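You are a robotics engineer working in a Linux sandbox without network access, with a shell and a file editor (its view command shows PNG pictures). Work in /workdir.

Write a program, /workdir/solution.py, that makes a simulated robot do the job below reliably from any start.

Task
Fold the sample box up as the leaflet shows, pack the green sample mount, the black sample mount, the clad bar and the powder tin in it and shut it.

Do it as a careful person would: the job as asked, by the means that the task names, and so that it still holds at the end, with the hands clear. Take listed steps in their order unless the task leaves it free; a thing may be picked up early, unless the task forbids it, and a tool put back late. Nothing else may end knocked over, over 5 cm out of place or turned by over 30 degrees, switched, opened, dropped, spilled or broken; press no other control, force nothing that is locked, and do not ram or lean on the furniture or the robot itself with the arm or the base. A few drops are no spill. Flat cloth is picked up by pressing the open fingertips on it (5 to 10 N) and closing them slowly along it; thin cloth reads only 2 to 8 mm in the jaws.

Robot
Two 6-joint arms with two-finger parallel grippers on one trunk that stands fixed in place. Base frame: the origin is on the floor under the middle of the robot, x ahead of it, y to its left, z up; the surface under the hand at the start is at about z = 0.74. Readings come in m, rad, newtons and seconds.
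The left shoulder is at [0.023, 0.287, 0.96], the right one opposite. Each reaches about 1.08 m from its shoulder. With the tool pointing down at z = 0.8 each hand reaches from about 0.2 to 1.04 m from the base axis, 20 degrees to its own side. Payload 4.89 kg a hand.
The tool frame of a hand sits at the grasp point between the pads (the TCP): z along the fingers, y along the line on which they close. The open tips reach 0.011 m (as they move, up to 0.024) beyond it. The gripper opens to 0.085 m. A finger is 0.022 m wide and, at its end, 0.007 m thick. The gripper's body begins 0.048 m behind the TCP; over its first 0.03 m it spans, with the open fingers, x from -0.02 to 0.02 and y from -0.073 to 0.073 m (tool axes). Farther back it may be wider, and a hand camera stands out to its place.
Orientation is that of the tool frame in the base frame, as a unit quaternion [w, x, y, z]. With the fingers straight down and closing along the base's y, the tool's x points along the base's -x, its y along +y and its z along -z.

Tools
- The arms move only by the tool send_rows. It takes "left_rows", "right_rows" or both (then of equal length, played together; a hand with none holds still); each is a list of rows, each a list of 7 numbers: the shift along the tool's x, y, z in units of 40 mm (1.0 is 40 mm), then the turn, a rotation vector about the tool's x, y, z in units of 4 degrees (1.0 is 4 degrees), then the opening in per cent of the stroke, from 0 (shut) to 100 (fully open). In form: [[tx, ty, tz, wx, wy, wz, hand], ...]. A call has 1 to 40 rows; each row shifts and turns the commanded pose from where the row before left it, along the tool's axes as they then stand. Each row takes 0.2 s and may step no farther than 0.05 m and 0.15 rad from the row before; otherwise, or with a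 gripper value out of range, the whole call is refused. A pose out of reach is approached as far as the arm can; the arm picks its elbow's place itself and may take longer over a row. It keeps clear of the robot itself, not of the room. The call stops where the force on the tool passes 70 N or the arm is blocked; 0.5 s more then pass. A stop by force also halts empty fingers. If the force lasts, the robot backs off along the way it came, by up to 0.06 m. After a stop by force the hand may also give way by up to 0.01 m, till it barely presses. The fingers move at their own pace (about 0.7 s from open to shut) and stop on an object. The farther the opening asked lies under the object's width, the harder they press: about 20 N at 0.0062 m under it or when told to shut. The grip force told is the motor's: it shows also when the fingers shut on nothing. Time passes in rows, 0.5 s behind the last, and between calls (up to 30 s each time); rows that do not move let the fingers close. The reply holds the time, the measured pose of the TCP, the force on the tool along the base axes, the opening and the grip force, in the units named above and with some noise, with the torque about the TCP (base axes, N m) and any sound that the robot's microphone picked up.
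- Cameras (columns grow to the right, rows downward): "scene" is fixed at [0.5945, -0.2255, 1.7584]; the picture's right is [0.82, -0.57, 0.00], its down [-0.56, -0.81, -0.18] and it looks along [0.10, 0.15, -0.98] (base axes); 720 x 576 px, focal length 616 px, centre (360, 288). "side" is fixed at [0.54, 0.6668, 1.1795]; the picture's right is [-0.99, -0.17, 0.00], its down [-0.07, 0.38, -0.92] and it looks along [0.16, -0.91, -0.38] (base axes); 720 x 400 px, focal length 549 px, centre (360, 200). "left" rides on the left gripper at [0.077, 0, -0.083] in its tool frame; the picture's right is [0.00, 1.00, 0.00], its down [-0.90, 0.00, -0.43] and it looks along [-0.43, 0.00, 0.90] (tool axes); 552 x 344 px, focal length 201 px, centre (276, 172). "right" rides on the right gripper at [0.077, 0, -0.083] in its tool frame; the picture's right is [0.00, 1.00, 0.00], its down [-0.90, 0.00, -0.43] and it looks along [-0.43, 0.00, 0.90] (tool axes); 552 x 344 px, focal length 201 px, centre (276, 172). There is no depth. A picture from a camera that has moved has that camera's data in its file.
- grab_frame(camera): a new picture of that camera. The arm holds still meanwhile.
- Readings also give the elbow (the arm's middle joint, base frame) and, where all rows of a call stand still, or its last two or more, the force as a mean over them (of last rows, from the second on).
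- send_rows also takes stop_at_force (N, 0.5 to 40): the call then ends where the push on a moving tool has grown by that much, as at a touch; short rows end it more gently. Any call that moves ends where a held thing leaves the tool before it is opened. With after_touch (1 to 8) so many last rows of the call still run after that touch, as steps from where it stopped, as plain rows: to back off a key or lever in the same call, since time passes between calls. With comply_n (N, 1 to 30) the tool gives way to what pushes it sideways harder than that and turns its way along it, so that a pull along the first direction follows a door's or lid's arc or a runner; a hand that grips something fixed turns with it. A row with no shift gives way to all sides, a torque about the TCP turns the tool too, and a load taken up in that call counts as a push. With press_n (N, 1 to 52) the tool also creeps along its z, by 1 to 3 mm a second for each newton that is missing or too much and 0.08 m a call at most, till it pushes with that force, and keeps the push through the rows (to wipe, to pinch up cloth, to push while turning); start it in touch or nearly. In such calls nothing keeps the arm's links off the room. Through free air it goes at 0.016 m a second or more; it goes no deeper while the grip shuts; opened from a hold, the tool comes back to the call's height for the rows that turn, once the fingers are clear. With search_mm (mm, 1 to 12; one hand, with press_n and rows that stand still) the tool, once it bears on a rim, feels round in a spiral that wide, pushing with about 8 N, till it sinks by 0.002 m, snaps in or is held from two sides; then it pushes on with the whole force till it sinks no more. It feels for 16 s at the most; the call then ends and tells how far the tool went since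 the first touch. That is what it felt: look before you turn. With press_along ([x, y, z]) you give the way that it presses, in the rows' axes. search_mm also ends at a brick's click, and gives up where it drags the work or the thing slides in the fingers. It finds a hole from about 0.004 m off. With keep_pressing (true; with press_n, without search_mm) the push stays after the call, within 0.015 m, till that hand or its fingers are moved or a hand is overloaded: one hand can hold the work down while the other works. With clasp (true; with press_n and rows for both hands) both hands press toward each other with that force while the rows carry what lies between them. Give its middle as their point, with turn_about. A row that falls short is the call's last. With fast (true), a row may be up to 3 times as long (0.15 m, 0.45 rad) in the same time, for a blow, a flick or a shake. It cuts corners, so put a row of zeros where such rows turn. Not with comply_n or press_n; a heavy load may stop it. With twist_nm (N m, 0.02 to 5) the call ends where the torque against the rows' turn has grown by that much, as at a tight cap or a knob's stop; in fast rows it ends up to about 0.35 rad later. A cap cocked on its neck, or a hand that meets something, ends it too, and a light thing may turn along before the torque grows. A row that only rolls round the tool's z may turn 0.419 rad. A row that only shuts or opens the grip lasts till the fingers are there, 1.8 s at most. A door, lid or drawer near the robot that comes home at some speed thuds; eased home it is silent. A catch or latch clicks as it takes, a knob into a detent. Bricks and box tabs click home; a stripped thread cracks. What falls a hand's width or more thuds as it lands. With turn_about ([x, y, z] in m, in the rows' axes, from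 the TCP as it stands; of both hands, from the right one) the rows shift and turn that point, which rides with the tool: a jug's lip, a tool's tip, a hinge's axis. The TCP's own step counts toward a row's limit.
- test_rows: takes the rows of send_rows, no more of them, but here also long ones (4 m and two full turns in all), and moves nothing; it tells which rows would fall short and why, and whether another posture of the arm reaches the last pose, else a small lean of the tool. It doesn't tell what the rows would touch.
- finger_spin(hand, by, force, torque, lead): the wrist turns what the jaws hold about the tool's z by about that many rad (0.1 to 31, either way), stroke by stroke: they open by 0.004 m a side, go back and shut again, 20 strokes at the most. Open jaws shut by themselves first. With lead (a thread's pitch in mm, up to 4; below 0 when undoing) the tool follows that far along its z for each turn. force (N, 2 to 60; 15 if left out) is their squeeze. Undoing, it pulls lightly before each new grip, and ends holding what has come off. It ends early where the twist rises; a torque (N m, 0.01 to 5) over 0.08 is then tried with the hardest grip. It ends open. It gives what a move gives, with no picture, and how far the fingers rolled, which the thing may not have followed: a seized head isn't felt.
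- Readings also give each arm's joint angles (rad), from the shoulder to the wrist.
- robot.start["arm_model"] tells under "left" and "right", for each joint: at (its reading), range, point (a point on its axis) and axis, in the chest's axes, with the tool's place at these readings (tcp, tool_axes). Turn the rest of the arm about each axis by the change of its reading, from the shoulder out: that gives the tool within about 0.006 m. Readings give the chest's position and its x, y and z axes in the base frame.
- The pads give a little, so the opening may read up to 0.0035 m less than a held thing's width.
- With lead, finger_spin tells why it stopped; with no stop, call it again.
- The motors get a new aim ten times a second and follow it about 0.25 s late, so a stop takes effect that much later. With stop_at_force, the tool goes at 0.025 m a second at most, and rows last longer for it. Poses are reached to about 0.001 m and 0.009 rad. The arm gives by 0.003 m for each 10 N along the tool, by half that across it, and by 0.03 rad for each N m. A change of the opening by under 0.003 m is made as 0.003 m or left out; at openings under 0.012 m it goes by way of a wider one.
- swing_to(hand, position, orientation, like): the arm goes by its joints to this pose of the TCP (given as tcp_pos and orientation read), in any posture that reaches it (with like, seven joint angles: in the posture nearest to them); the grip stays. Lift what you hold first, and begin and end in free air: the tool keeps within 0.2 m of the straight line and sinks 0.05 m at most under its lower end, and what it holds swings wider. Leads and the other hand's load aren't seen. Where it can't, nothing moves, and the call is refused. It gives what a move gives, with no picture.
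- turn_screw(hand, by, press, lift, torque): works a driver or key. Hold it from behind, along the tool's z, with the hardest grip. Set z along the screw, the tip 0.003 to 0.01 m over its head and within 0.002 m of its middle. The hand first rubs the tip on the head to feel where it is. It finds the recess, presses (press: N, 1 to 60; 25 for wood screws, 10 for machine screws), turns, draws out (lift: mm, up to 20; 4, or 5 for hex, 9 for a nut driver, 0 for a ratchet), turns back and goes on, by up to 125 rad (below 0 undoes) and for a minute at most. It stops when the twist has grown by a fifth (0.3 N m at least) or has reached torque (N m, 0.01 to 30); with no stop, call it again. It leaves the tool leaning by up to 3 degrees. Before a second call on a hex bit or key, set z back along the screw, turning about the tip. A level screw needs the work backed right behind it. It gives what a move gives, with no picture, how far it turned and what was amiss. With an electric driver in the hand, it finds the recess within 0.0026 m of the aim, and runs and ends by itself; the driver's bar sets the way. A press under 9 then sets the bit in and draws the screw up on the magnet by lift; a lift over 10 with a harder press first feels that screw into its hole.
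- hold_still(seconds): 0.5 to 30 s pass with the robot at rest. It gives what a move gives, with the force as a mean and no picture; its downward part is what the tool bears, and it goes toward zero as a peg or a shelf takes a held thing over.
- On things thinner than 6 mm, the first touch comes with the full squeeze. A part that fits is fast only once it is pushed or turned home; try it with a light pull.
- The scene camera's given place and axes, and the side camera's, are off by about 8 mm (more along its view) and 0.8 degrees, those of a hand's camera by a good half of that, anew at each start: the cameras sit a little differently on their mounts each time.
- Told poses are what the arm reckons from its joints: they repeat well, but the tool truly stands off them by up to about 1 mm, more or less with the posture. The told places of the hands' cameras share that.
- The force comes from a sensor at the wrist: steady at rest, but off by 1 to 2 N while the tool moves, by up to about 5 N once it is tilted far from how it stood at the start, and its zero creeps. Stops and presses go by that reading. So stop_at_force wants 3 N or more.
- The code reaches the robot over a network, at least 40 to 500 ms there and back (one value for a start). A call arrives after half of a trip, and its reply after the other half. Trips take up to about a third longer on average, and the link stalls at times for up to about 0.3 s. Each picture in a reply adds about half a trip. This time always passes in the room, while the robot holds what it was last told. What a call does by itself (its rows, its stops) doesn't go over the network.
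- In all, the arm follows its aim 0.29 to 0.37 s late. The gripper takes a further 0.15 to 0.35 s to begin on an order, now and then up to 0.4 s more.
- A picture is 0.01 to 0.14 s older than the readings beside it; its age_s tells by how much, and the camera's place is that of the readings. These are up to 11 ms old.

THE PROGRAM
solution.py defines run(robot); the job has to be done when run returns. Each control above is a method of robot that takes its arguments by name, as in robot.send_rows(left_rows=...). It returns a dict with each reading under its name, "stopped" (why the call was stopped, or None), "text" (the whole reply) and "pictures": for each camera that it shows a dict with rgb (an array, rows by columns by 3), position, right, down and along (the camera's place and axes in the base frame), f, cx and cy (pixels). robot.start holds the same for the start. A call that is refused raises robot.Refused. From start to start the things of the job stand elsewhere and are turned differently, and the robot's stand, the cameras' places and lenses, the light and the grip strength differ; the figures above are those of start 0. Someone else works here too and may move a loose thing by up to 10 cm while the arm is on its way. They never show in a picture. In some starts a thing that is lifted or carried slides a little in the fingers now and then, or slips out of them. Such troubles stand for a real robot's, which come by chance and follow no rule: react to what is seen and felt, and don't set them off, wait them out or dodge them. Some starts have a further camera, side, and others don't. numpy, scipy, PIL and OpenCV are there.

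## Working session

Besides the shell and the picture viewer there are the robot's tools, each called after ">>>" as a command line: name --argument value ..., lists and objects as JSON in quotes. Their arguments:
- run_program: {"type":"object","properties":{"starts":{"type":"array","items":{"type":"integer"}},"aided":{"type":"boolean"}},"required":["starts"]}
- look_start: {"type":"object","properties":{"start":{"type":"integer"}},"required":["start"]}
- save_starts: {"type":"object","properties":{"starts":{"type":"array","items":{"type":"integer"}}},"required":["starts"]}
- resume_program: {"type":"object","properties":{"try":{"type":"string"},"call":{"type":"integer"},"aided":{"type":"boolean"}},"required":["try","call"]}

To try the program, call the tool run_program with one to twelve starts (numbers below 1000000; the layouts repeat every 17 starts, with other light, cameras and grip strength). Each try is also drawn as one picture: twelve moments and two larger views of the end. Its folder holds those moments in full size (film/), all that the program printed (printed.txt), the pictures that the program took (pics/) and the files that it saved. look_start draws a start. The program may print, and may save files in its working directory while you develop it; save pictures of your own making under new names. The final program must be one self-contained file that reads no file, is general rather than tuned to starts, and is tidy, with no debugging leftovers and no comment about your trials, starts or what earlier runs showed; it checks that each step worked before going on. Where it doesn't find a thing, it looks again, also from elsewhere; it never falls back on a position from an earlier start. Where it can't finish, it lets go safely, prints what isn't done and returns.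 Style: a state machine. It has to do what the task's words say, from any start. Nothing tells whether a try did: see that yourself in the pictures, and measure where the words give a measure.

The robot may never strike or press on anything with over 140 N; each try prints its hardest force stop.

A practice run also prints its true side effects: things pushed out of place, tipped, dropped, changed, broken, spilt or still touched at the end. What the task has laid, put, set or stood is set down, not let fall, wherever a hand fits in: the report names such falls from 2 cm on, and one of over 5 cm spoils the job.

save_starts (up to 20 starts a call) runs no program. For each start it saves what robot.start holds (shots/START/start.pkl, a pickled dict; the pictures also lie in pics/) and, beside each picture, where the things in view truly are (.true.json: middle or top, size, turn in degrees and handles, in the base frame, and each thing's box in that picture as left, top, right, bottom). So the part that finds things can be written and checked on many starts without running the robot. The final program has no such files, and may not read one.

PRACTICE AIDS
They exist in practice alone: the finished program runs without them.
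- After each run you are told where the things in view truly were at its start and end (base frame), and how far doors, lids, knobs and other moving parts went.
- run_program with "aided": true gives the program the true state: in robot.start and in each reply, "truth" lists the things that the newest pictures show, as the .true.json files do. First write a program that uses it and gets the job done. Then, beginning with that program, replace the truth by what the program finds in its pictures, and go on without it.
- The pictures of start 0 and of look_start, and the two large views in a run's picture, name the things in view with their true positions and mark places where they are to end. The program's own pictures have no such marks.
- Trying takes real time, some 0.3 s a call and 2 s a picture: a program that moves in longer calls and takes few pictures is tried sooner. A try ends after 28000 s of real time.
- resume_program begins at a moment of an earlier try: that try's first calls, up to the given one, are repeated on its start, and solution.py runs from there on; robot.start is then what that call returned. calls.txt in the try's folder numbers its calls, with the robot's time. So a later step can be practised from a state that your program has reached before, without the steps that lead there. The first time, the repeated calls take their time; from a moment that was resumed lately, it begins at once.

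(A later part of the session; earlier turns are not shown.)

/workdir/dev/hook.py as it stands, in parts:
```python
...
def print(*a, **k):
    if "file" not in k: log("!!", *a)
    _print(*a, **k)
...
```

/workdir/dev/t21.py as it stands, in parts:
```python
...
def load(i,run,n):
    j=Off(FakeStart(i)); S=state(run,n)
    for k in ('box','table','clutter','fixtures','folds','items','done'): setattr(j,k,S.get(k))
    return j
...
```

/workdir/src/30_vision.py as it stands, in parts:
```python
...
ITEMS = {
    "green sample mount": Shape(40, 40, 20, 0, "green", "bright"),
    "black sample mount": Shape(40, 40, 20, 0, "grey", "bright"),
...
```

View /workdir/a.png

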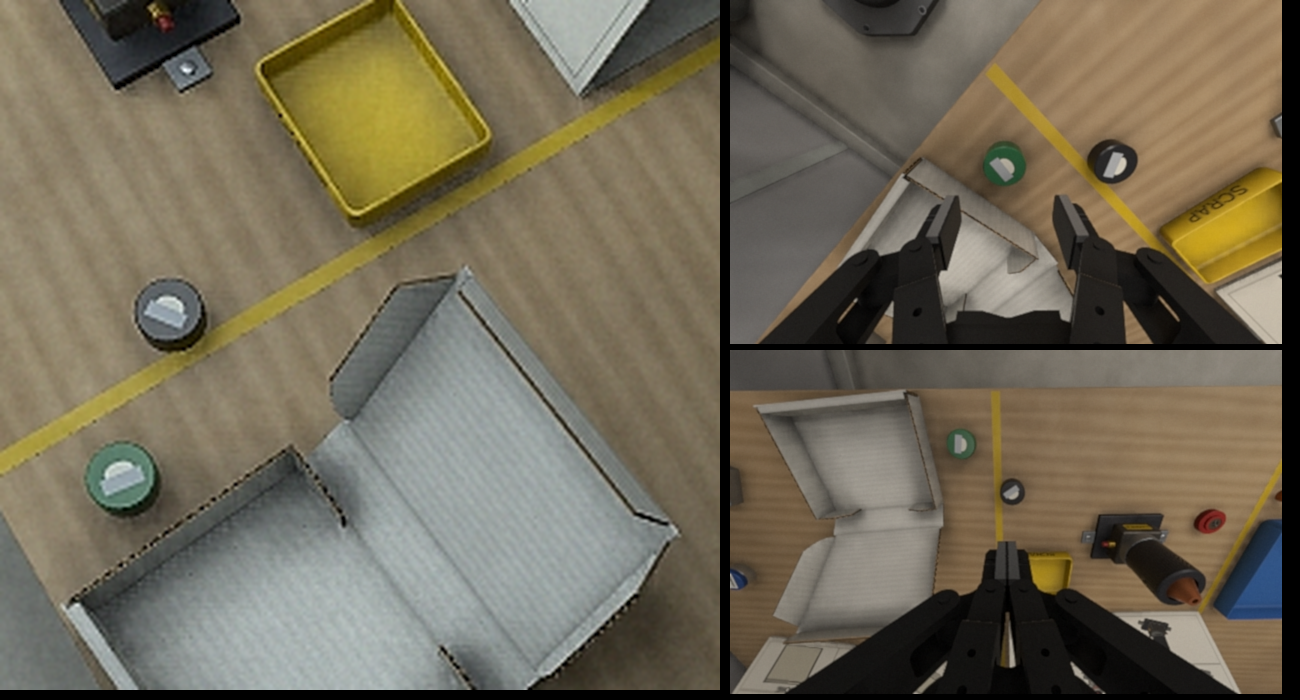

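```bash
cd /workdir && sed -n 448,458p runs/070_start189/calls.txt | cut -c1-200; ls runs/070_start189/pics | grep png | sed -n '/^47/,/^50/p' | tr '\n' ' '; cat dev/lib.py | head -60
```

```text
448 940.5 s grab_frame
449 940.8 s grab_frame
450 941.0 s grab_frame
451 947.9 s send_rows
452 948.1 s grab_frame
453 953.8 s send_rows
454 953.9 s grab_frame
455 956.7 s send_rows
456 959.6 s send_rows
457 961.4 s send_rows
458 962.5 s send_rows
478_scene.png 480_left.png 481_right.png 482_scene.png 484_scene.png 486_left.png 492_scene.png 494_left.png 495_right.png 496_scene.png 498_scene.png 501_right.png import numpy as np, cv2, json, pickle
from scipy.spatial.transform import Rotation as Rot
np.set_printoptions(precision=4,suppress=True,linewidth=160)
MM=1e-3
def q2R(q): return Rot.from_quat([q[1],q[2],q[3],q[0]]).as_matrix()
def R2q(R):
    x,y,z,w=Rot.from_matrix(R).as_quat(); return [float(w),float(x),float(y),float(z)]
def unit(v): v=np.asarray(v,float); return v/np.linalg.norm(v)
def frame(z,y):
    z=unit(z); y=np.asarray(y,float); y=unit(y-z*(y@z)); return np.stack([np.cross(y,z),y,z],1)
def rot(axis,deg): return Rot.from_rotvec(unit(axis)*np.radians(deg)).as_matrix()
X,Y,Z=np.eye(3)
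def tipz(g):
    half=0.0427*g/100
    y=half-0.0057
    return 0.011+np.sqrt(0.0575**2-y*y)-0.044
def down(cam_deg,lean_to=0,lean=0):
    """tool down, camera side toward heading cam_deg; body leaning toward heading lean_to"""
    a=np.radians(cam_deg); x=np.array([np.cos(a),np.sin(a),0]); R=np.stack([x,np.cross(-Z,x),-Z],1)
    b=np.radians(lean_to); d=np.array([np.cos(b),np.sin(b),0])
    return rot(np.cross(Z,d),lean)@R
def corners(g):
    h=0.0427*g/100; t=tipz(g)
    return np.array([[x,s*y,t] for x in(-.011,.011) for s in(-1,1) for y in(h,h+.007)])
def support(R,g,d,soft=1e-5):
    c=corners(g); v=(c@R.T)@unit(d); return c[v>v.max()-0.0007].mean(0)
class Bot:
    def __init__(s,robot):
        s.r=robot; s.last=robot.start; s.g={};s.p={};s.R={}; s.n=0
        for h in('left','right'):
            s.sync(h); s.g[h]=float(np.clip(s.last[h+'_opening']/0.0853*100,0,100))
            if s.g[h]<2: s.g[h]=0
        s.o=np.zeros(3); s.B=np.eye(3); s.th={}
    def meas(s,h): return np.array(s.last[h+'_tcp_pos']),q2R(s.last[h+'_orientation'])
    def sync(s,h): s.p[h],s.R[h]=s.meas(h)
    def force(s,h): return s.B.T@np.array(s.last[h+'_contact_force'])
    def setbox(s,x,y,yaw):
        s.o=np.array([x,y,0.74]); s.B=rot(Z,yaw)
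    def W(s,pt,R,g,off=None):
        """box-frame point (mm) of tool point off -> world pose"""
        if off is None: off=np.array([0,0,tipz(g)])
        Rw=s.B@R
        return (s.o+s.B@(np.array(pt,float)*MM)-Rw@off,Rw,g)
    def loc(s,h,off=None,cmd=False):
        p,R=(s.p[h],s.R[h]) if cmd else s.meas(h)
        if off is None: off=np.array([0,0,tipz(s.g[h])])
        return s.B.T@(p+R@off-s.o)/MM
    def dense(s,h,way,step,ang):
        out=[]; p0,R0,g0=s.p[h],s.R[h],s.g[h]
        for w in way:
            if not isinstance(w,tuple): step=w*MM; continue
            p,R,g=w
            rv=Rot.from_matrix(R0.T@R).as_rotvec()
            n=int(max(1,np.ceil(np.linalg.norm(p-p0)/step-1e-6),np.ceil(np.linalg.norm(rv)/ang)))
            for i in range(1,n+1): out.append((p0+(p-p0)*i/n,R0@Rot.from_rotvec(rv*i/n).as_matrix(),g0+(g-g0)*i/n))
            p0,R0,g0=p,R,g
        return out
    def go(s,step=0.04,ang=0.14,tag='',left=None,right=None,**k):
        D={h:s.dense(h,w,step,ang) for h,w in(('left',left),('right',right)) if w}
        n=max(map(len,D.values()))
```

```bash
cd /workdir && python3 - <<'E'
from PIL import Image
d='runs/070_start189/pics/'
a=Image.open(d+'484_scene.png').convert('RGB'); b=Image.open(d+'486_left.png').convert('RGB'); c=Image.open(d+'480_left.png').convert('RGB')
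W=Image.new('RGB',(1300,700))
W.paste(a.crop((220,230,380,385)).resize((720,690),Image.LANCZOS),(0,0)); W.paste(b,(730,0)); W.paste(c,(730,350)); W.save('a.png')
E
```

```text
(no output)
```

View /workdir/a.png

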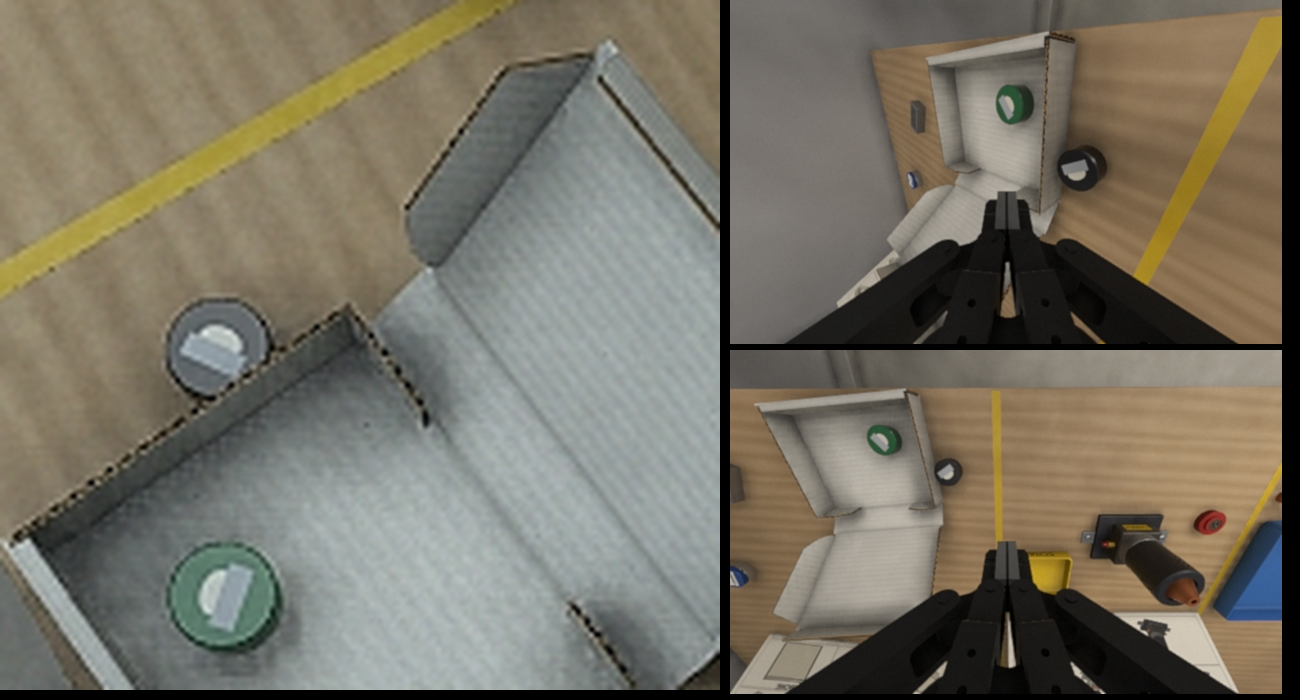

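```bash
cd /workdir && for n in 221 191 171 176 179; do echo "=========== $n"; awk '/dropped for the test/{f=1} f' runs/070_start$n/log.txt | grep -E "^(==|!!|   (items|carry|draw))" | sed 's/ true .*//; s/sample mount//g' | cut -c1-250 | tail -22; done
```

```text
=========== 221
!! pack green : dropped for the test at 101
   items#336 scene powde [ 898.  -356.5    0. ] miss 1.1 clad  [ 645.5 -395.5   89. ] miss 2.9 black [673.5 138.    0. ] miss 1.1 green [563.5   8.5   0. ] miss 0.7
== after #336 next ('pack', 'green ') box [ 598.5 -143.2    5.8] cpu 70
   items#338 scene powde [ 897.5 -357.     0. ] miss 0.5 clad  [ 645.  -395.5   89. ] miss 2.7 black [673.5 138.    0. ] miss 1.1 green [563.5   8.5   0. ] miss 0.7
   carry green  ('left', 40, 180, 0) [ 571.2 -112.2    5.7]
== after #348 next ('pack', 'black ') box [ 598.4 -143.7    5.7] cpu 72
   items#351 scene powde [ 898.  -356.5    0. ] miss 1.1 clad  [ 645.  -395.5   89. ] miss 2.7 black [673.5 138.    0. ] miss 1.1 green [ 571.2 -112.2    5.7] miss 0.9
   carry black  ('left', 40, 180, 0) [ 624.9 -106.9    5.7]
!! pack black : dropped for the test at 73
   items#367 scene powde [ 897.5 -356.5    0. ] miss 0.7 clad  [ 645.  -395.5   89. ] miss 2.7 green [ 571.2 -111.7    5.8] miss 0.9 black[side] [612. -84.  -2.] miss 2.2
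== after #367 next ('pack', 'black ') box [ 598.5 -143.1    5.8] cpu 78
   items#369 scene powde [ 897.5 -357.     0. ] miss 0.5 clad  [ 645.  -395.5   89. ] miss 2.7 green [ 571.2 -112.3    5.7] miss 0.9 black[side] [612.  -84.1  -2. ] miss 2.3
   draw_out black 
!! pack black : no way to get at the black 
   items#377 scene powde [ 898.  -356.5    0. ] miss 1.1 clad  [ 645.  -395.5   89. ] miss 2.7 green [ 571.3 -111.6    5.8] miss 0.9
== after #377 next ('find_items',) box [ 598.6 -143.     5.8] cpu 83
=========== 191
!! pack green : dropped for the test at 60
   items#450 scene powde [ 743. -422.    0.] miss 2.2 clad  [ 821.5 -380.   110. ] miss 3.6 black [505.  74.   0.] miss 1.0 green [486. -80.   0.] miss 0.0
== after #450 next ('pack', 'green ') box [ 516.8 -142.5    1.5] cpu 86
   items#452 scene powde [ 743. -422.    0.] miss 2.2 clad  [ 821.5 -380.   110. ] miss 3.6 black [505.  74.   0.] miss 1.0 green [486.2 -80.2   0. ] miss 0.2
   draw_out green 
== after #459 next ('find_items',) box [ 515.5 -142.7    1.5] cpu 88
   items#462 scene powde [ 743. -422.    0.] miss 2.2 clad  [ 822.  -380.5  110. ] miss 4.0 black [505.  74.   0.] miss 1.0 green [ 501.5 -107.5    0. ] miss 0.7
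== after #462 next ('pack', 'green ') box [ 515.5 -142.7    1.6] cpu 89
   items#464 scene powde [ 743. -422.    0.] miss 2.2 clad  [ 821.5 -380.   110. ] miss 3.6 black [505.  74.   0.] miss 1.0 green [ 501.5 -107.5    0. ] miss 0.7
   carry green  ('left', 40, 150, 0) [ 490.6 -109.4   31.5]
== after #474 next ('pack', 'black ') box [ 515.5 -142.7    1.5] cpu 91
   items#476 scene powde [ 743. -422.    0.] miss 2.2 clad  [ 821.5 -380.   110. ] miss 3.6 black [505.  74.   0.] miss 1.0 green [ 490.6 -109.4   31.6] miss 1.7
   carry black  ('left', 40, 180, 0) [ 544.6 -107.9    1.6]
!! pack black : dropped for the test at 88
   items#492 scene powde [ 743. -422.    0.] miss 2.2 clad  [ 821.5 -380.   110. ] miss 3.6 green [ 492.  -109.3   31.5] miss 3.1 black[side] [528.5 -66.5   3. ] miss 0.7
== after #492 next ('pack', 'black ') box [ 516.9 -142.6    1.5] cpu 97
   items#494 scene powde [ 743. -422.    0.] miss 2.2 clad  [ 822.  -380.5  110. ] miss 4.0 green [ 490.6 -109.3   31.5] miss 1.7 black[side] [528.5 -66.5  -3. ] miss 0.6
   draw_out black 
!! pack black : no way to get at the black 
   items#502 scene powde [ 743. -422.    0.] miss 2.2 clad  [ 822.  -380.5  110. ] miss 4.0 green [ 491.9 -109.2   31.5] miss 3.0
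== after #502 next ('find_items',) box [ 516.7 -142.6    1.5] cpu 102
=========== 171
!! pack green : dropped for the test at 97
   items#375 scene powde [ 926.5 -352.5    0. ] miss 0.7 clad  [ 613. -365.  142.] miss 1.4 black [696.  60.   0.] miss 1.0 green[side] [559.  -51.5   6. ] miss 1.8
== after #375 next ('pack', 'green ') box [ 590.  -150.9    6.8] cpu 68
   items#377 scene powde [ 926.5 -352.5    0. ] miss 0.7 clad  [ 613. -365.  142.] miss 1.4 black [696.  60.   0.] miss 1.0 green[side] [559.5 -51.5   5. ] miss 2.1
   draw_out green 
== after #384 next ('find_items',) box [ 590.1 -151.     6.7] cpu 69
   items#386 scene powde [ 926.5 -352.5    0. ] miss 0.7 clad  [ 613.  -364.5  142. ] miss 1.1 black [696.  60.   0.] miss 1.0 green[side] [560. -49.   3.] miss 1.0
== after #386 next ('place', 'pack', 'green ') box [ 606.6 -209.6   15.6] cpu 73
== after #400 next ('pack', 'green ') box [ 605.  -166.5   13.1] cpu 76
   items#403 scene powde [ 926.5 -352.5    0. ] miss 0.7 clad  [ 613.  -365.5  143. ] miss 1.8 black [696.  60.   0.] miss 1.0 green[side] [564.5 -55.5  55. ] miss 8.7
   draw_out green 
!! pack green : no way to get at the green 
   items#411 scene powde [ 926.5 -352.5    0. ] miss 0.7 clad  [ 613. -365.  142.] miss 1.4 black [696.  60.   0.] miss 1.0
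== after #411 next ('find_items',) box [ 604.7 -166.6   13.1] cpu 81
=========== 176
== after #383 next ('pack', 'black ') box [ 597.4 -153.3    7.2] cpu 73
   items#385 scene powde [ 631.5 -446.     0. ] miss 1.8 clad  [ 734.  -418.5  112. ] miss 2.5 black [693.   66.5   0. ] miss 1.8 green [ 569.3 -122.5   82.2] miss 1.4
   carry black  ('left', 40, 180, 0) [ 622.9 -115.8    7.2]
!! pack black : dropped for the test at 105
   items#401 scene powde [ 631.5 -446.     0. ] miss 1.8 clad  [ 734.  -418.5  112. ] miss 2.5 green [ 570.2 -122.2   82.3] miss 2.4 black[flip] [583.  12.   0.] miss 1.4
== after #401 next ('pack', 'black ') box [ 598.4 -152.9    7.3] cpu 79
   items#403 scene powde [ 631.5 -446.     0. ] miss 1.8 clad  [ 734.  -418.5  112. ] miss 2.5 green [ 569.3 -122.5   82.2] miss 1.4 black[flip] [583.  12.   0.] miss 1.4
   carry black  ('left', 40, 180, 0) [ 622.9 -115.8    7.2]
== after #413 next ('pack', 'clad bar') box [ 597.4 -153.3    7.2] cpu 81
   items#415 scene powde [ 631.5 -446.     0. ] miss 1.8 clad  [ 734. -418.  112.] miss 2.2 green [ 569.3 -122.5   82.2] miss 1.4 black[flip] [ 622.8 -115.7    7.2] miss 1.2
   carry clad bar ('right', 28, 0, 0) [ 633.4 -183.    97.2]
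!! pack clad bar: dropped for the test at 71
   items#432 scene powde [ 631.5 -446.5    0. ] miss 2.1 green [ 570.2 -122.5   82.3] miss 2.2 black[flip] [ 623.7 -115.6    7.3] miss 0.5 clad [side] [ 629.5 -227.5  166. ] miss 22.5
== after #432 next ('pack', 'clad bar') box [ 598.3 -153.1    7.3] cpu 88
   items#434 scene powde [ 631.5 -446.     0. ] miss 1.8 green [ 569.3 -122.8   82.3] miss 1.3 black[flip] [ 622.9 -116.     7.3] miss 1.1 clad [side] [ 629.5 -228.4  170. ] miss 23.4
   draw_out clad bar
== after #437 next ('pack', 'clad bar') box [ 597.4 -153.5    7.3] cpu 90
   items#440 scene powde [ 631.5 -446.     0. ] miss 1.8 green [ 569.3 -122.8   82.3] miss 1.3 black[flip] [ 622.9 -116.     7.3] miss 1.1 clad [side] [ 629.5 -227.9  167. ] miss 22.9
   draw_out clad bar
!! pack clad bar: the clad bar is not under the fingers
   items#453 scene powde [ 631.5 -446.     0. ] miss 1.8 green [ 570.1 -122.4   82.3] miss 2.2 black[flip] [ 623.7 -115.5    7.3] miss 0.6 clad [side] [687.  276.5  78. ] miss 485.1
== after #453 next ('pack', 'clad bar') box [ 598.2 -153.1    7.3] cpu 97
=========== 179
== after #555 next ('pack', 'powder tin') box [ 596.6 -143.5    3.4] cpu 117
   items#558 scene green [ 570.7 -111.   -26.6] miss 2.8 black[flip] [ 624.6 -107.8  -56.6] miss 1.3 clad  [ 630.6 -175.5   93.4] miss 1.6 powde [ 579.5 -208.5    0. ] miss 2.6
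   draw_out powder tin
== after #565 next ('find_items',) box [ 596.6 -143.5    3.4] cpu 119
   items#567 scene green [ 570.6 -111.   -26.5] miss 2.8 black[flip] [ 624.5 -107.8  -56.5] miss 1.4 clad  [ 630.6 -175.5   93.5] miss 1.6 powde [ 580.  -208.5    0. ] miss 2.5
== after #567 next ('pack', 'powder tin') box [ 596.6 -143.5    3.5] cpu 120
   items#569 scene green [ 570.7 -111.   -26.6] miss 2.8 black[flip] [ 624.6 -107.8  -56.6] miss 1.3 clad  [ 630.6 -175.5   93.4] miss 1.6 powde [ 580. -209.    0.] miss 2.0
   draw_out powder tin
== after #576 next ('find_items',) box [ 596.7 -143.5    3.4] cpu 123
   items#578 scene green [ 570.6 -111.1  -26.5] miss 2.8 black[flip] [ 624.5 -107.8  -56.5] miss 1.3 clad  [ 630.6 -175.5   93.5] miss 1.6 powde [ 580.  -208.5    0. ] miss 2.5
== after #578 next ('pack', 'powder tin') box [ 596.6 -143.5    3.5] cpu 125
   items#580 scene green [ 570.6 -111.1  -26.5] miss 2.8 black[flip] [ 624.5 -107.8  -56.5] miss 1.3 clad  [ 630.6 -175.6   93.5] miss 1.6 powde [ 580.  -208.5    0. ] miss 2.5
   draw_out powder tin
== after #587 next ('find_items',) box [ 596.6 -143.6    3.5] cpu 127
   items#590 scene green [ 570.6 -111.1  -26.5] miss 2.8 black[flip] [ 624.5 -107.8  -56.5] miss 1.3 clad  [ 630.6 -175.6   93.5] miss 1.6 powde [ 580.  -208.5    0. ] miss 2.5
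== after #590 next ('pack', 'powder tin') box [ 596.6 -143.6    3.5] cpu 129
   items#592 scene green [ 570.6 -111.1  -26.5] miss 2.8 black[flip] [ 624.5 -107.8  -56.5] miss 1.3 clad  [ 630.6 -175.6   93.5] miss 1.6 powde [ 580.  -208.5    0. ] miss 2.5
== after #592 next ('squeeze_flap',) box [ 596.6 -143.6    3.5] cpu 130
== after #613 next ('shut',) box [ 596.5 -143.6    3.2] cpu 135
   items#615 scene green [ 570.5 -111.3  -26.7] miss 3.0 black[flip] [ 624.4 -108.2  -56.7] miss 0.9 clad  [ 630.3 -176.    93.3] miss 1.2 powde [ 579.6 -208.7   -0.2] miss 2.3
== after #647 next None box [ 594.7 -140.7    2.4] cpu 144
!! The box is folded, packed and shut.
```

```bash
cd /workdir && cat dev/dry.py | head -40; cat dev/t37.py | head -40; awk '/draw_out powder tin/{c++} c==1' runs/070_start179/log.txt | head -12 | cut -c1-200; awk '/draw_out green/{c++} c==1' runs/070_start171/log.txt | head -12 | cut -c1-200; python3 - <<'E'
import pickle
for r,c in (('176',432),('221',367),('191',492),('171',375),('179',555)):
    d=pickle.load(open(f'runs/070_start{r}/state_{c}.pkl','rb'))
    print(r)
    for n,t in d['T'].items():
        if 'sample box ' not in n and n in ('sample box','green sample mount','black sample mount','clad bar','powder tin'): print('  ',n,t['centre'],t['yaw'],t['tilt'],t['foot_top_z'])
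E
```

```text
exec(open('/workdir/dev/v.py').read())
import inspect
class Mock:
    class Refused(Exception): pass
    def __init__(s,i):
        s.start=FakeStart(i).start; H=Hands(s); s.P=dict(H.aim); s.arms=H.arms; s.F={h:0 for h in HANDS}; s.t=0; s.worst={}; s.q={h:s.arms[h].zero for h in HANDS}; s.B={h:H.balls(h) for h in HANDS}
    def give(s,h): a=s.P[h].axes; return a@(Hands.GIVE*(a.T@(Z*s.F[h])))
    def note(s,k,v):
        key=(s.job.state,k); s.worst[key]=min(s.worst.get(key,1e9),v)
    def rep(s,stop=None):
        r={'stopped':stop,'text':'heard: click, click','clock':s.t}; fn=[f.function for f in inspect.stack(0)[:9]]
        for h in HANDS:
            p=s.P[h]; x,y,z,w=Rotation.from_matrix(p.axes).as_quat(); o=p.opening+(10 if 'carry' in fn else 3 if 'bend' in fn else 0)
            r.update({h+'_tcp_pos':(p.point+s.give(h)+TABLE_TOP)/1000,h+'_orientation':[w,x,y,z],h+'_opening':o/1000,h+'_contact_force':[0,0,s.F[h]]})
        return r
    def hold_still(s,seconds): s.t+=seconds+.5; return s.rep()
    def send_rows(s,left_rows=None,right_rows=None,**k):
        R={h:r for h,r in (('left',left_rows),('right',right_rows)) if r}; n=len(list(R.values())[0]); feel='feel' in [f.function for f in inspect.stack(0)[:6]]
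        for j in range(n):
            for h in R:
                r=np.array(R[h][j])*(0.5 if feel else 1); p=s.P[h]; assert np.linalg.norm(r[:3])*40<=50 and np.linalg.norm(r[3:6])*4<=8.59
                s.P[h]=Pose(p.point+p.axes@r[:3]*40,p.axes@Rotation.from_rotvec(np.radians(r[3:6]*4)).as_matrix(),R[h][j][6]*STROKE/100)
                g=s.give(h); s.F[h]=k.get('press_n',0)
                if s.F[h]: s.P[h]=s.P[h]._replace(point=s.P[h].point+g-s.give(h))
            if j%3==0 or j==n-1:
                for h in R:
                    p=s.P[h]._replace(point=s.P[h].point+s.give(h)); q=s.arms[h].solve(p); s.note('elbow '+h[0],-1 if q is None else q[2])
                    if q is not None: s.B[h]=np.vstack([s.arms[h].balls(q),gripper_balls(p)])
                a,b=s.B['left'],s.B['right']; D=(np.linalg.norm(a[:,None,:3]-b[None,:,:3],axis=2)-a[:,None,3]-b[None,:,3]); ii,jj=np.unravel_index(D.argmin(),D.shape)
                if D.min()<8 and 'V' in os.environ: print(s.job.state,round(D.min()),ii-len(a),jj-len(b),s.job.box.from_table(a[ii,:3]).round(),s.job.box.from_table(b[jj,:3]).round())
                s.note('arms',D.min())
                s.note('wall',(b[:,1]-b[:,3]).min()-s.wall)
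                s.note('stand',(np.hypot(np.linalg.norm(a[:,:2]-s.stand,axis=1).clip(35)-35,(a[:,2]-153).clip(0))-a[:,3]).min())
        s.t+=0.2*n+0.8; return s.rep('changed' if feel else None)
class Dry(Job):
    def next_state(s):
        st=Job.next_state(s); s.state=st and ' '.join(st[:1] if st[0]=='place' else st).replace(' sample mount',''); s.trace.append(s.state); return st
    def survey(s):
        s.hands.travel(240,**REST); v=startview(s.i,'scene'); T=truth(s.i); s.box=trueplace(s.i); f=fit_box([v],search_box(v,FLAT,s.box,40,[s.box.yaw]),FLAT); v.eye+=s.box.origin-f.place.origin
        s.table=s.tb; s.items={n:Item(ITEMS[n],Place(*from_base(T[n]['centre'])[:2],T[n]['yaw']*(n=='clad bar'))) for n in ITEMS}
exec(open('/workdir/dev/v.py').read())
import importlib.util
sp=importlib.util.spec_from_file_location('old','/workdir/dev/final_v9.py'); old=importlib.util.module_from_spec(sp); sp.loader.exec_module(old)
N=Counter()
for i in sorted(map(int,os.listdir('/workdir/shots')))[int(sys.argv[1])::2]:
    v=startview(i,'scene'); T=truth(i); box=trueplace(i); p=search_box(v,FLAT,box,40,[box.yaw])
    if p is None: continue
    f=fit_box([v],p,FLAT); v.eye+=box.origin-f.place.origin
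    c=from_base(T['outer cone']['centre']); spots=table_spots(4,(c[0]-230,c[0]+270),(c[1]-910,min(c[1]+20,450)))
    R=[F(v,box,FLAT).search({n:[ITEMS[n]] for n in ITEMS},spots) for F in (old.ItemFinder,ItemFinder)]
    for n in ITEMS:
        e=[np.linalg.norm(r[n].origin[:2]-from_base(T[n]['centre'])[:2]) if n in r else -1 for r in R]
        N['old',0<=e[0]<8]+=1; N['new',0<=e[1]<8]+=1
        if abs(e[0]-e[1])>1 or e[1]>8: print(i,n,np.round(e,1))
print(N)
   draw_out powder tin
#524 1093s  |l [-20.8 -69.6 92.2] e[-0.1 -0.4 0.2] F[2 -1 -1] o0.0 
#526 1095s s |l [-20.8 -63.5 60.5] e[0.5 0.1 -0.5] F[1 -1 0] o0.0 
#527 1098s s |l [-20.7 -63.4 41.1] e[0.6 0.2 15.1] F[2 -1 0] o0.0 stopped in row 9 (left hand): the force on the tool changed by as much 
#528 1099s  |l [-20.2 -63.3 40.7] e[0.7 -0.3 1.4] F[2 -1 3] o0.0 
#529 1101s  |l [-18.8 -31.6 39.1] e[0.3 -0.5 -0.2] F[1 -1 -1] o0.0 
#530 1102s  |l [-19.1 -31.1 88.7] e[0.1 -0.1 -0.6] F[1 -1 -1] o0.0 
== after #530 next ('find_items',) box [ 596.7 -143.2    3.4] cpu 108 true rfe:90 rs:90 iw:90 wt:89 fw:89 bw:35 rbe:90 ls:90 l:21 lbe:88 lfe:90 lw:66 rw:66 lf:66
#531 1107s  |l [-231.1 558.7 234.9] e[2.7 0.6 -0.9] F[1 -1 -1] o0.0 |r [-299.5 -199.3 235.8] e[-0.3 0.  0. ] F[1 0 1] o0.0 
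#532 1108s  |l [-234.2 558.1 236. ] e[-0.3 0.  0.2] F[1 -1 -1] o0.0 
   look#533 match 0.94 doubt 0.18 moved [-0.  -0.1] 0.0 miss [-0.3 -0.3] 0.4 bw 36/35
   items#533 scene green [ 570.7 -110.8  -26.6] miss 3.0 black[flip] [ 624.6 -107.5  -56.6] miss 0.8 clad  [ 630.7 -175.3   93.4] miss 1.3 powde [ 579.5 -200.     0. ] miss 10.0
   draw_out green sample mount
#378 740s  |l [-19.6 109.8 97.5] e[-1.1 0.8 1. ] F[2 0 1] o0.0 
#380 743s s |l [-23.5 109.4 57.5] e[0.4 -0.7 -0.9] F[2 0 0] o0.0 
#381 745s s |l [-22.6 108.8 40.3] e[1.2 -1.3 9.9] F[2 1 1] o0.0 stopped in row 9 (left hand): the force on the tool changed by as much 
#382 746s  |l [-22.8 109.  40.1] e[0.2 0.3 2.1] F[1 1 4] o0.0 
#383 749s  |l [-25.5 39.  38.5] e[-0.4 0.2 0.5] F[2 1 -1] o0.0 bw:38
#384 751s  |l [-25.8 39.1 88.8] e[-0.7 0.4 0.8] F[2 0 0] o0.0 
== after #384 next ('find_items',) box [ 590.1 -151.     6.7] cpu 69 true rfe:90 iw:90 wt:89 rs:89 bw:38 rbe:90 fw:89 ls:89 lbe:90 l:20 lfe:90 lw:66 rw:66 lf:67
#385 756s  |l [-195.4 576.6 236.7] e[-1.5 -1.1 0.9] F[0 0 0] o0.0 |r [-302.9 -175.2 235.3] e[-0.3 -0.3 -0.5] F[1 0 -1] o0.0 
   look#386 match 0.30 doubt 0.66 moved [-0.8  2.4] 8.9 miss [-17.7  60.4] -0.4 bw 42/38
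   look#386 match 0.80 doubt 0.17 moved [-0.  0.] -0.0 miss [-0.4 -0.6] -0.4 bw 42/38
   items#386 scene powde [ 926.5 -352.5    0. ] miss 0.7 clad  [ 613.  -364.5  142. ] miss 1.1 black [696.  60.   0.] miss 1.0 green[side] [560. -49.   3.] miss 1.0
176
   sample box [0.598, -0.153, 0.741] -83.0 0 [0.74, 0.743]
   green sample mount [0.568, -0.123, 0.753] 174.0 0 [0.743, 0.763]
   black sample mount [0.624, -0.116, 0.753] 173.0 180 [0.743, 0.763]
   clad bar [0.628, -0.205, 0.752] 97.0 0 [0.743, 0.761]
   powder tin [0.63, -0.445, 0.752] 78.0 0 [0.74, 0.764]
221
   sample box [0.599, -0.143, 0.741] -84.0 0 [0.74, 0.743]
   green sample mount [0.572, -0.112, 0.753] 27.0 180 [0.743, 0.763]
   black sample mount [0.614, -0.083, 0.763] 6.0 90 [0.74, 0.787]
   clad bar [0.644, -0.393, 0.749] -89.0 0 [0.74, 0.758]
   powder tin [0.897, -0.357, 0.752] -131.0 0 [0.74, 0.764]
191
   sample box [0.516, -0.142, 0.741] -89.0 0 [0.74, 0.743]
   green sample mount [0.489, -0.11, 0.753] 137.0 0 [0.743, 0.763]
   black sample mount [0.529, -0.067, 0.763] -179.0 90 [0.735, 0.791]
   clad bar [0.818, -0.381, 0.749] -70.0 0 [0.74, 0.758]
   powder tin [0.741, -0.423, 0.752] -152.0 0 [0.74, 0.764]
171
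   sample box [0.591, -0.15, 0.741] -83.0 0 [0.74, 0.743]
   green sample mount [0.558, -0.05, 0.76] -175.0 91 [0.735, 0.785]
   black sample mount [0.696, 0.061, 0.75] -139.0 0 [0.74, 0.76]
   clad bar [0.612, -0.364, 0.749] -38.0 0 [0.74, 0.758]
   powder tin [0.926, -0.352, 0.752] -149.0 0 [0.74, 0.764]
179
   sample box [0.597, -0.143, 0.741] -87.0 0 [0.74, 0.743]
   green sample mount [0.568, -0.112, 0.753] -147.0 180 [0.743, 0.763]
   black sample mount [0.624, -0.109, 0.753] 178.0 180 [0.743, 0.763]
   clad bar [0.631, -0.174, 0.752] -87.0 180 [0.743, 0.761]
   powder tin [0.58, -0.211, 0.767] 48.0 44 [0.735, 0.798]
```

```bash
cd /workdir && cat dev/v.py; sed -n 1,98p src/30_vision.py; sed -n 75,105p src/20_box.py; sed -n 303,352p src/30_vision.py
```

```text
import sys,glob,json,os,pickle,time
import numpy as np,cv2
np.set_printoptions(precision=2,suppress=True,linewidth=170)
for f in sorted(glob.glob('/workdir/src/*.py')): exec(compile(open(f).read(),f,'exec'))
def pic(path):
    c=json.load(open(path.replace('.png','.json'))); c['rgb']=cv2.imread(path)[:,:,::-1].copy(); return c
def view(path,err=None,blockers=()):
    v=View(path.split('_')[-1][:-4],pic(path),np.zeros(6) if err is None else err,blockers); v.path=path; return v
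def truth(i):
    T={}
    for f in glob.glob(f'/workdir/shots/{i}/pics/*.true.json'):
        for t in json.load(open(f))['things']: T[t['name']]=t
    return T
def trueplace(i):
    t=truth(i)['sample box']; return Place(t['centre'][0]*1000,t['centre'][1]*1000,wrap(t['yaw']+90))
def draw(v,place,folds,k=2,reach=2.5):
    im=cv2.resize(v.rgb.astype(np.uint8)[:,:,::-1],None,fx=k,fy=k,interpolation=cv2.INTER_CUBIC)
    E=expected_edges(v,place,folds); F=find_edges(E,reach); m=edge_misses([F],place,folds); ok={(i,f) for i,f,x in zip(F.index,F.face,m) if abs(x)<1}
    for i,f,kind,p in zip(E.index,E.face,E.kind,E.pixel):
        cv2.circle(im,tuple(np.round(((p+0.5)*k-0.5)*8).astype(int)),10,[(0,160,0),(255,120,0),(0,220,220)][kind] if (i,f) in ok else [(0,0,255),(255,0,255),(0,120,255)][kind],-1,cv2.LINE_AA,3)
    return im
def tile(ims,cols,out):
    h=max(i.shape[0] for i in ims); w=max(i.shape[1] for i in ims); W=np.zeros((h*((len(ims)+cols-1)//cols),w*cols,3),np.uint8)
    for j,i in enumerate(ims): W[(j//cols)*h:(j//cols)*h+i.shape[0],(j%cols)*w:(j%cols)*w+i.shape[1]]=i
    cv2.imwrite(out,W)
class FakeStart:
    def __init__(s,i): s.start=pickle.load(open(f'/workdir/shots/{i}/start.pkl','rb'))
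def startview(i,cam):
    H=Hands(FakeStart(i)); return View(cam,H.reply['pictures'][cam],np.zeros(6),np.vstack([H.balls(h) for h in HANDS]))
exec(open('/workdir/dev/hook.py').read().split('KINDS =')[1].split('_print =')[0].join(['KINDS =','']))
def state(run,n): return rich(pickle.load(open(f'/workdir/runs/{run}/state_{n}.pkl','rb')))
def picfiles(run):
    calls=[l.split() for l in open(f'/workdir/runs/{run}/calls.txt')]
    ns=[int(c[0]) for c in calls if 'grab_frame' in c]
    fs=[f for f in sorted(glob.glob(f'/workdir/runs/{run}/pics/*.png'),key=lambda f:int(os.path.basename(f).split('_')[0])) if not os.path.basename(f).startswith('000')]
    return dict(zip(ns[len(ns)-len(fs):],fs))
def shots(run):
    out={}
    p=f'/workdir/runs/{run}/shots.pkl'
    if os.path.exists(p):
        f=open(p,'rb')
        while True:
            try: d=pickle.load(f); out[d['n']]=d
            except EOFError: break
    return out
def runviews(run,ns,S):
    out=[]; P=picfiles(run); B=shots(run)
    for n in ns:
        f=P[n]; c=f.split('_')[-1][:-4]
        out.append(view(f,S['errors'][c],B[n]['balls'] if n in B else ()))
    return out

def truefolds(d):
    T=d['truth']; F={}
    for n in PANELS:
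        t=T.get('sample box '+n.replace('wing','lid wing').replace('flap','lid flap'))
        F[n]=t['now'] if t and 'now' in t else d['folds'][n]
    if F['lid']>80: F['back wall']=89.; F['left wing']=F['right wing']=87.
    return F
def looks(run):
    """groups of consecutive pictures"""
    B=shots(run); P=picfiles(run); out=[]
    for n in sorted(B):
        if out and out[-1][-1]==n-1: out[-1].append(n)
        else: out.append([n])
    return [g for g in out if B[g[-1]]['camera']=='scene' and B[g[0]]['box'] and any(np.any(e) for e in B[g[0]]['errors'].values())]
_C={}
def getlook(run,g):
    if run not in _C: _C[run]=shots(run),picfiles(run)
    B,P=_C[run]; V=[view(P[n],B[n]['errors'][B[n]['camera']],B[n]['balls']) for n in g]; d=B[g[-1]]; t=d['truth']['sample box']
    return V,Place(t['centre'][0]*1000,t['centre'][1]*1000,wrap(t['yaw']+90)),truefolds(d),d
def short(n): return "".join(w[0] for w in n.split()) if n!='flap' else 'fl'

# ---------------------------------------------------------------- pictures

class View:
    """A picture with its camera. `error` is how the camera sits off its told place and axes."""

    def __init__(self, camera, picture, error, blockers=()):
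        self.camera = camera
        self.rgb = np.asarray(picture["rgb"], np.float32)
        self.focal = picture["f"]
        self.centre = vec(picture["cx"], picture["cy"]) - 0.5
        self.told_eye = from_base(picture["position"])
        self.told_axes = Rotation.from_matrix(
            np.stack([picture["right"], picture["down"], picture["along"]], 1)).as_matrix()
        self.correct(error)
        self.covered = self.cover(blockers)
        self.wood = self.wood_colour()
        self.shades = (self.rgb / self.wood @ [[-0.5, 0.5, -0.3], [-0.5, 0.5, -0.3], [1, -1, 0]]).astype(np.float32)

    def wood_colour(self):
        colours = cv2.GaussianBlur(self.rgb, (0, 0), 1.0)[::3, ::3].reshape(-1, 3) + 1
        red, green, blue = colours.T
        warmth = np.log(red / blue)
        likely = (warmth > 0.15) & (warmth < 1.3) & (green > 0.6 * red) & (green < 1.1 * red) & (red > 50)
        likely &= green ** 2 < 1.35 * red * blue
        if likely.sum() < 100:
            return vec(170, 130, 90)
        return np.median(colours[likely & (warmth > np.percentile(warmth[likely], 90) - 0.2)], 0)

    def cover(self, balls):
        """1 where one of the robot's balls is in the picture."""
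        rows, columns = np.mgrid[:self.rgb.shape[0]:4, :self.rgb.shape[1]:4] + 1.5
        rays = unit(self.rays(np.stack([columns, rows], -1)))
        covered = np.zeros(rows.shape, np.float32)
        for *middle, radius in balls:
            offset = middle - self.eye
            if offset @ offset > radius ** 2:
                covered[rays @ offset > np.sqrt(offset @ offset - radius ** 2)] = 1
        return cv2.resize(covered, self.rgb.shape[1::-1])

    def rays(self, pixels):
        flat = (pixels - self.centre) / self.focal
        return np.concatenate([flat, np.ones_like(flat[..., :1])], -1) @ self.axes.T

    def correct(self, error):
        self.eye = self.told_eye + self.told_axes @ error[:3]
        self.axes = self.told_axes @ Rotation.from_rotvec(np.radians(error[3:6])).as_matrix()

    def pixels(self, points):
        local = (points - self.eye) @ self.axes
        return self.centre + self.focal * local[..., :2] / np.maximum(local[..., 2:], 1.0)

    def shows(self, points, margin=3):
        """Which points lie in the picture and are not behind the robot."""
        pixels = self.pixels(points)
        seen = ((pixels > margin) & (pixels < vec(*self.rgb.shape[1::-1]) - 1 - margin)).all(-1)
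        return seen & (self.sample(self.covered, pixels) < 0.5)

    @staticmethod
    def sample(image, pixels):
        count = pixels.size // 2
        grid = np.zeros((count // 1024 + 1, 1024, 2), np.float32)
        grid.reshape(-1, 2)[:count] = pixels.reshape(-1, 2)
        values = cv2.remap(image, grid, None, cv2.INTER_LINEAR, borderMode=cv2.BORDER_REPLICATE)
        return values.reshape(-1, *image.shape[2:])[:count].reshape(pixels.shape[:-1] + image.shape[2:])

    def at(self, image, points):
        return self.sample(image, self.pixels(points))

    @cached_property
    def colours(self):
        """How much each pixel is of each colour, from 0 to 1, judged against the wood."""
        soft = cv2.GaussianBlur(self.rgb, (0, 0), 0.7)
        red, green, blue = np.log((soft + 3) / (self.wood + 3)).astype(np.float32).transpose(2, 0, 1)
        cool = ramp(blue - red, 0.1, 0.3)
        dark = 1 - ramp(np.exp(green), 0.36, 0.54)
        found = {"blue": ramp(blue - red, 0.55, 0.8) * ramp(blue - green, 0.32, 0.46),
                 "green": ramp(2 * green - red - blue, -0.03, 0.06) * ramp(green - red, 0.17, 0.25),
                 "yellow": ramp(green - blue, 0.25, 0.45) * ramp(red - blue, 0.25, 0.45)}
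        found["grey"] = np.maximum(cool, dark) * (1 - found["blue"]) * (1 - found["green"])
        found["wood"] = (1 - ramp(np.abs(blue - red), 0.15, 0.35)) * (1 - found["green"]) * (1 - dark)
        found["light"], found["tint"] = np.exp(green), blue - red
        return found

    def drops(self, kinds, pixels, normals, offsets):
        """How steeply each kind of shade falls at these offsets along the normals."""
        along = normals[:, ::-1] * (1, -1)
        line = pixels[:, None] + normals[:, None] * offsets[None, :, None]
        falls = sum(self.sample(self.shades, line - 0.9 * normals[:, None] + s * along[:, None])
                    - self.sample(self.shades, line + 0.9 * normals[:, None] + s * along[:, None])
                    for s in (-1.2, 0, 1.2)) / 3
        return falls[np.arange(len(kinds)), :, kinds]


WHITE_ENDS, WHITE_BEGINS, DARK_ENDS = range(3)
Edges = namedtuple("Edges", "view index face kind pixel normal")



RIM_PANEL, RIM_POINT, RIM_ALONG, RIM_OUT, RIM_SLOT, RIM_CUT = rim_points()
RIM_INDEX = np.array([list(PANELS).index(name) for name in RIM_PANEL])


def folded_rims(place, folds):
    """The rim points on the table, and the axes of the panel that each belongs to."""
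    frames = panel_frames(place, folds)
    axes = np.array([frames[name][0] for name in PANELS])[RIM_INDEX]
    shifts = np.array([frames[name][1] for name in PANELS])[RIM_INDEX]
    return np.einsum("nij,nj->ni", axes, RIM_POINT) + shifts, axes


def card_between(place, folds, eye, points):
    """How white the card looks that hides each point from the eye; 0 where none does.

    Card is the whiter the more it faces up toward the light.
    """
    nearest, white = np.ones(len(points)), np.zeros(len(points))
    for name, (axes, shift) in panel_frames(place, folds).items():
        a, b = (eye - shift) @ axes, (points - shift) @ axes
        side = np.sign(a[2] - CARD / 2)
        s = ((1 + side) * CARD / 2 - a[2]) / (b[:, 2] - a[2] + 1e-9)
        hit = (s > 0) & (s < nearest)
        hit[hit] = inside(PANELS[name].outline, a + s[hit, None] * (b[hit] - a))
        nearest[hit], white[hit] = s[hit], whiteness(side * axes[2, 2])
    return white


def whiteness(upward):
    return 0.2 + 0.8 * ramp(upward, 0.1, 0.7)

# ---------------------------------------------------------------- the table

class Area:
    """A part of the table top, which tells how far points are from it."""

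    STEP = 3.0
    GRID = table_grid(STEP, 0, (250, 1300), (-900, 500))

    def __init__(self, mask):
        self.distances = self.STEP * cv2.distanceTransform(1 - mask.astype(np.uint8), cv2.DIST_L2, 5)

    @classmethod
    def within(cls, outlines):
        return cls(fill(cls.GRID.shape[:2], [((o - cls.GRID[0, 0]) / cls.STEP)[:, 1::-1] for o in outlines]))

    def distance(self, points):
        return View.sample(self.distances, ((points - self.GRID[0, 0]) / self.STEP)[..., 1::-1])


def opened(mask, width):
    return cv2.morphologyEx(mask.astype(np.uint8), cv2.MORPH_OPEN, np.ones((width, width), np.uint8)) > 0


Table = namedtuple("Table", "front wall line")


def find_table(view, box):
    """How far the wood reaches to the front and to the wall, and the yellow line left of the box."""
    grid = Area.GRID
    seen = view.shows(grid)
    wood = opened((view.at(view.colours["wood"], grid) > 0.5) & seen, 9)
    rows, columns = np.flatnonzero(wood.sum(1) > 25), np.flatnonzero(wood.sum(0) > 25)
    if not len(rows) or not len(columns):
        return None
    yellow = (view.at(view.colours["yellow"], grid) > 0.5) & seen & (grid[..., 1] > box.y)
    line = np.flatnonzero(yellow[rows[0]:rows[0] + 130].sum(0) > 20)
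    return Table(grid[rows[0], 0, 0], grid[0, columns[0], 1], grid[0, line[0], 1] if len(line) else np.inf)


def find_clutter(view, table, box, folds, items):
    """Where things that are no part of the job stand, or hide the table."""
    grid = Area.GRID
    ours = [view.pixels(o) for o in folded_outlines(box, folds)]
    ours += [item.outline(view, 4) for item in items]
    ours = cv2.dilate(fill(view.rgb.shape[:2], ours), np.ones((5, 5), np.uint8)).astype(np.float32)
    bare = view.at(view.colours["wood"] + ours, grid) > 0.5
    return Area(opened(~bare & view.shows(grid) & (grid[..., 0] > table.front), 8))
```

```bash
cd /workdir && cat dev/t30.py | head -50; cat dev/t35.py | head -50; tail -20 runs/070_start179/printed.txt | cut -c1-300
```

```text
exec(open('/workdir/dev/v.py').read())
from PIL import Image, ImageDraw
def pic(path):
    c=json.load(open(path.replace('.png','.json'))); c['rgb']=cv2.imread(path)[:,:,::-1].copy(); return c
r='/workdir/runs/069_start221/pics/'
folds=dict(FLAT); folds.update({n:89.5 for n in FLAT}); folds.update({'back wall':35.,'lid':20.,'flap':70,'left wing':80,'right wing':80,'floor':0})
folds={k:folds[k] for k in FLAT}
print(folds)
box=Place(597,-142,5)
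for n in (425,436,440,442,446,452):
    v=View('scene',pic(r+f'{n}_scene.png'),np.zeros(6))
    p=search_box(v,folds,box,60,box.yaw+np.arange(-6,7,2))
    f=fit_folds([v],p,folds,['back wall','lid','flap','left wing','right wing'])
    F=ItemFinder(v,f.place,f.folds)
    x,y,_=f.place.to_table((32,-33,0))
    flip=ITEMS['clad bar'].tumbled()[0]
    s,it=F.locate(flip,spots_round((x,y),9,3))
    print(n,round(f.match,2),np.round(f.place),'near',round(s,2),f.place.from_table(it.origin).round())
    spots=table_spots(4,(500,1000),(-590,330))
    for o in ((-24,34),(30,34)): spots=spots[np.linalg.norm(spots-f.place.to_table((*o,0)),axis=1)>28]
    spots=spots[(np.abs(f.place.from_table(spots)[:,:2]-(80,0))<(200,150)).all(1)]
    for sh in [ITEMS['clad bar']]+ITEMS['clad bar'].tumbled():
        g=F.search({'b':[sh]},spots)
        if g: print('    ',tuple(sh),f.place.from_table(g['b'].origin).round(),round(float(F.scores(sh,g['b'].origin[None],g['b'].place.yaw)[0]),2))
exec(open('/workdir/dev/t33.py').read().split("if __name__")[0])
cams=tuple(sys.argv[1].split(',')); lo,hi,every=map(int,sys.argv[2:5])
R=[];Fa=[]
for run,n,v,box,folds,T in library(lo,hi,cams,every):
    items={name:true_item(name,T[name]) for name in ITEMS}
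    F=ItemFinder(v,box,folds); c=v.colours
    def stats(it,k=0.75):
        rim,_=it.shape.rim(it.place.yaw); P=it.origin+Z*it.shape.height+k*rim
        return np.array([v.at(F.thing,P).mean(),np.median(v.at(c['light'],P))])
    for name in ('black sample mount','clad bar','powder tin'):
        it=items[name]; inb=(np.abs(box.from_table(it.origin)[:2])<90).all()
        if inb and F.shows(it) and unit(v.eye-it.origin)[2]>cos(50) and (name[0]=='b' or it.shape!=ITEMS[name]): R.append((name[:5],T[name].get('tilt',0),*stats(it).round(2)))
    spots=box.to_table(table_spots(4,(-110,260),(-170,170)))
    sights=unit(v.eye-spots-10*Z)
    spots=spots[np.all([sights[:,2]>cos(50)]+[np.linalg.norm(np.cross(sights,v.eye-o.origin-10*Z),axis=1)>28 for o in items.values()],0)&(spots[:,0]>box.x-85)]
    for name in ('black sample mount','clad bar'):
        g=F.search({name:[ITEMS[name]]+ITEMS[name].tumbled()},spots) if len(spots) else {}
        if g: Fa.append((run[:3],n,name[:5],g[name].shape.face[0],*box.from_table(g[name].origin)[:2].round(),*stats(g[name]).round(2)))
print('TRUE'); print('; '.join(' '.join(map(str,r)) for r in sorted(set(R),key=lambda r:r[2])))
print('FALSE'); print('; '.join(' '.join(map(str,r)) for r in Fa))
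pack green sample mount: dropped for the test at 73
pack black sample mount: dropped for the test at 87
pack clad bar: the clad bar is not between the fingers
pack clad bar: dropped for the test at 98
pack powder tin: dropped for the test at 68
The box is folded, packed and shut.
```

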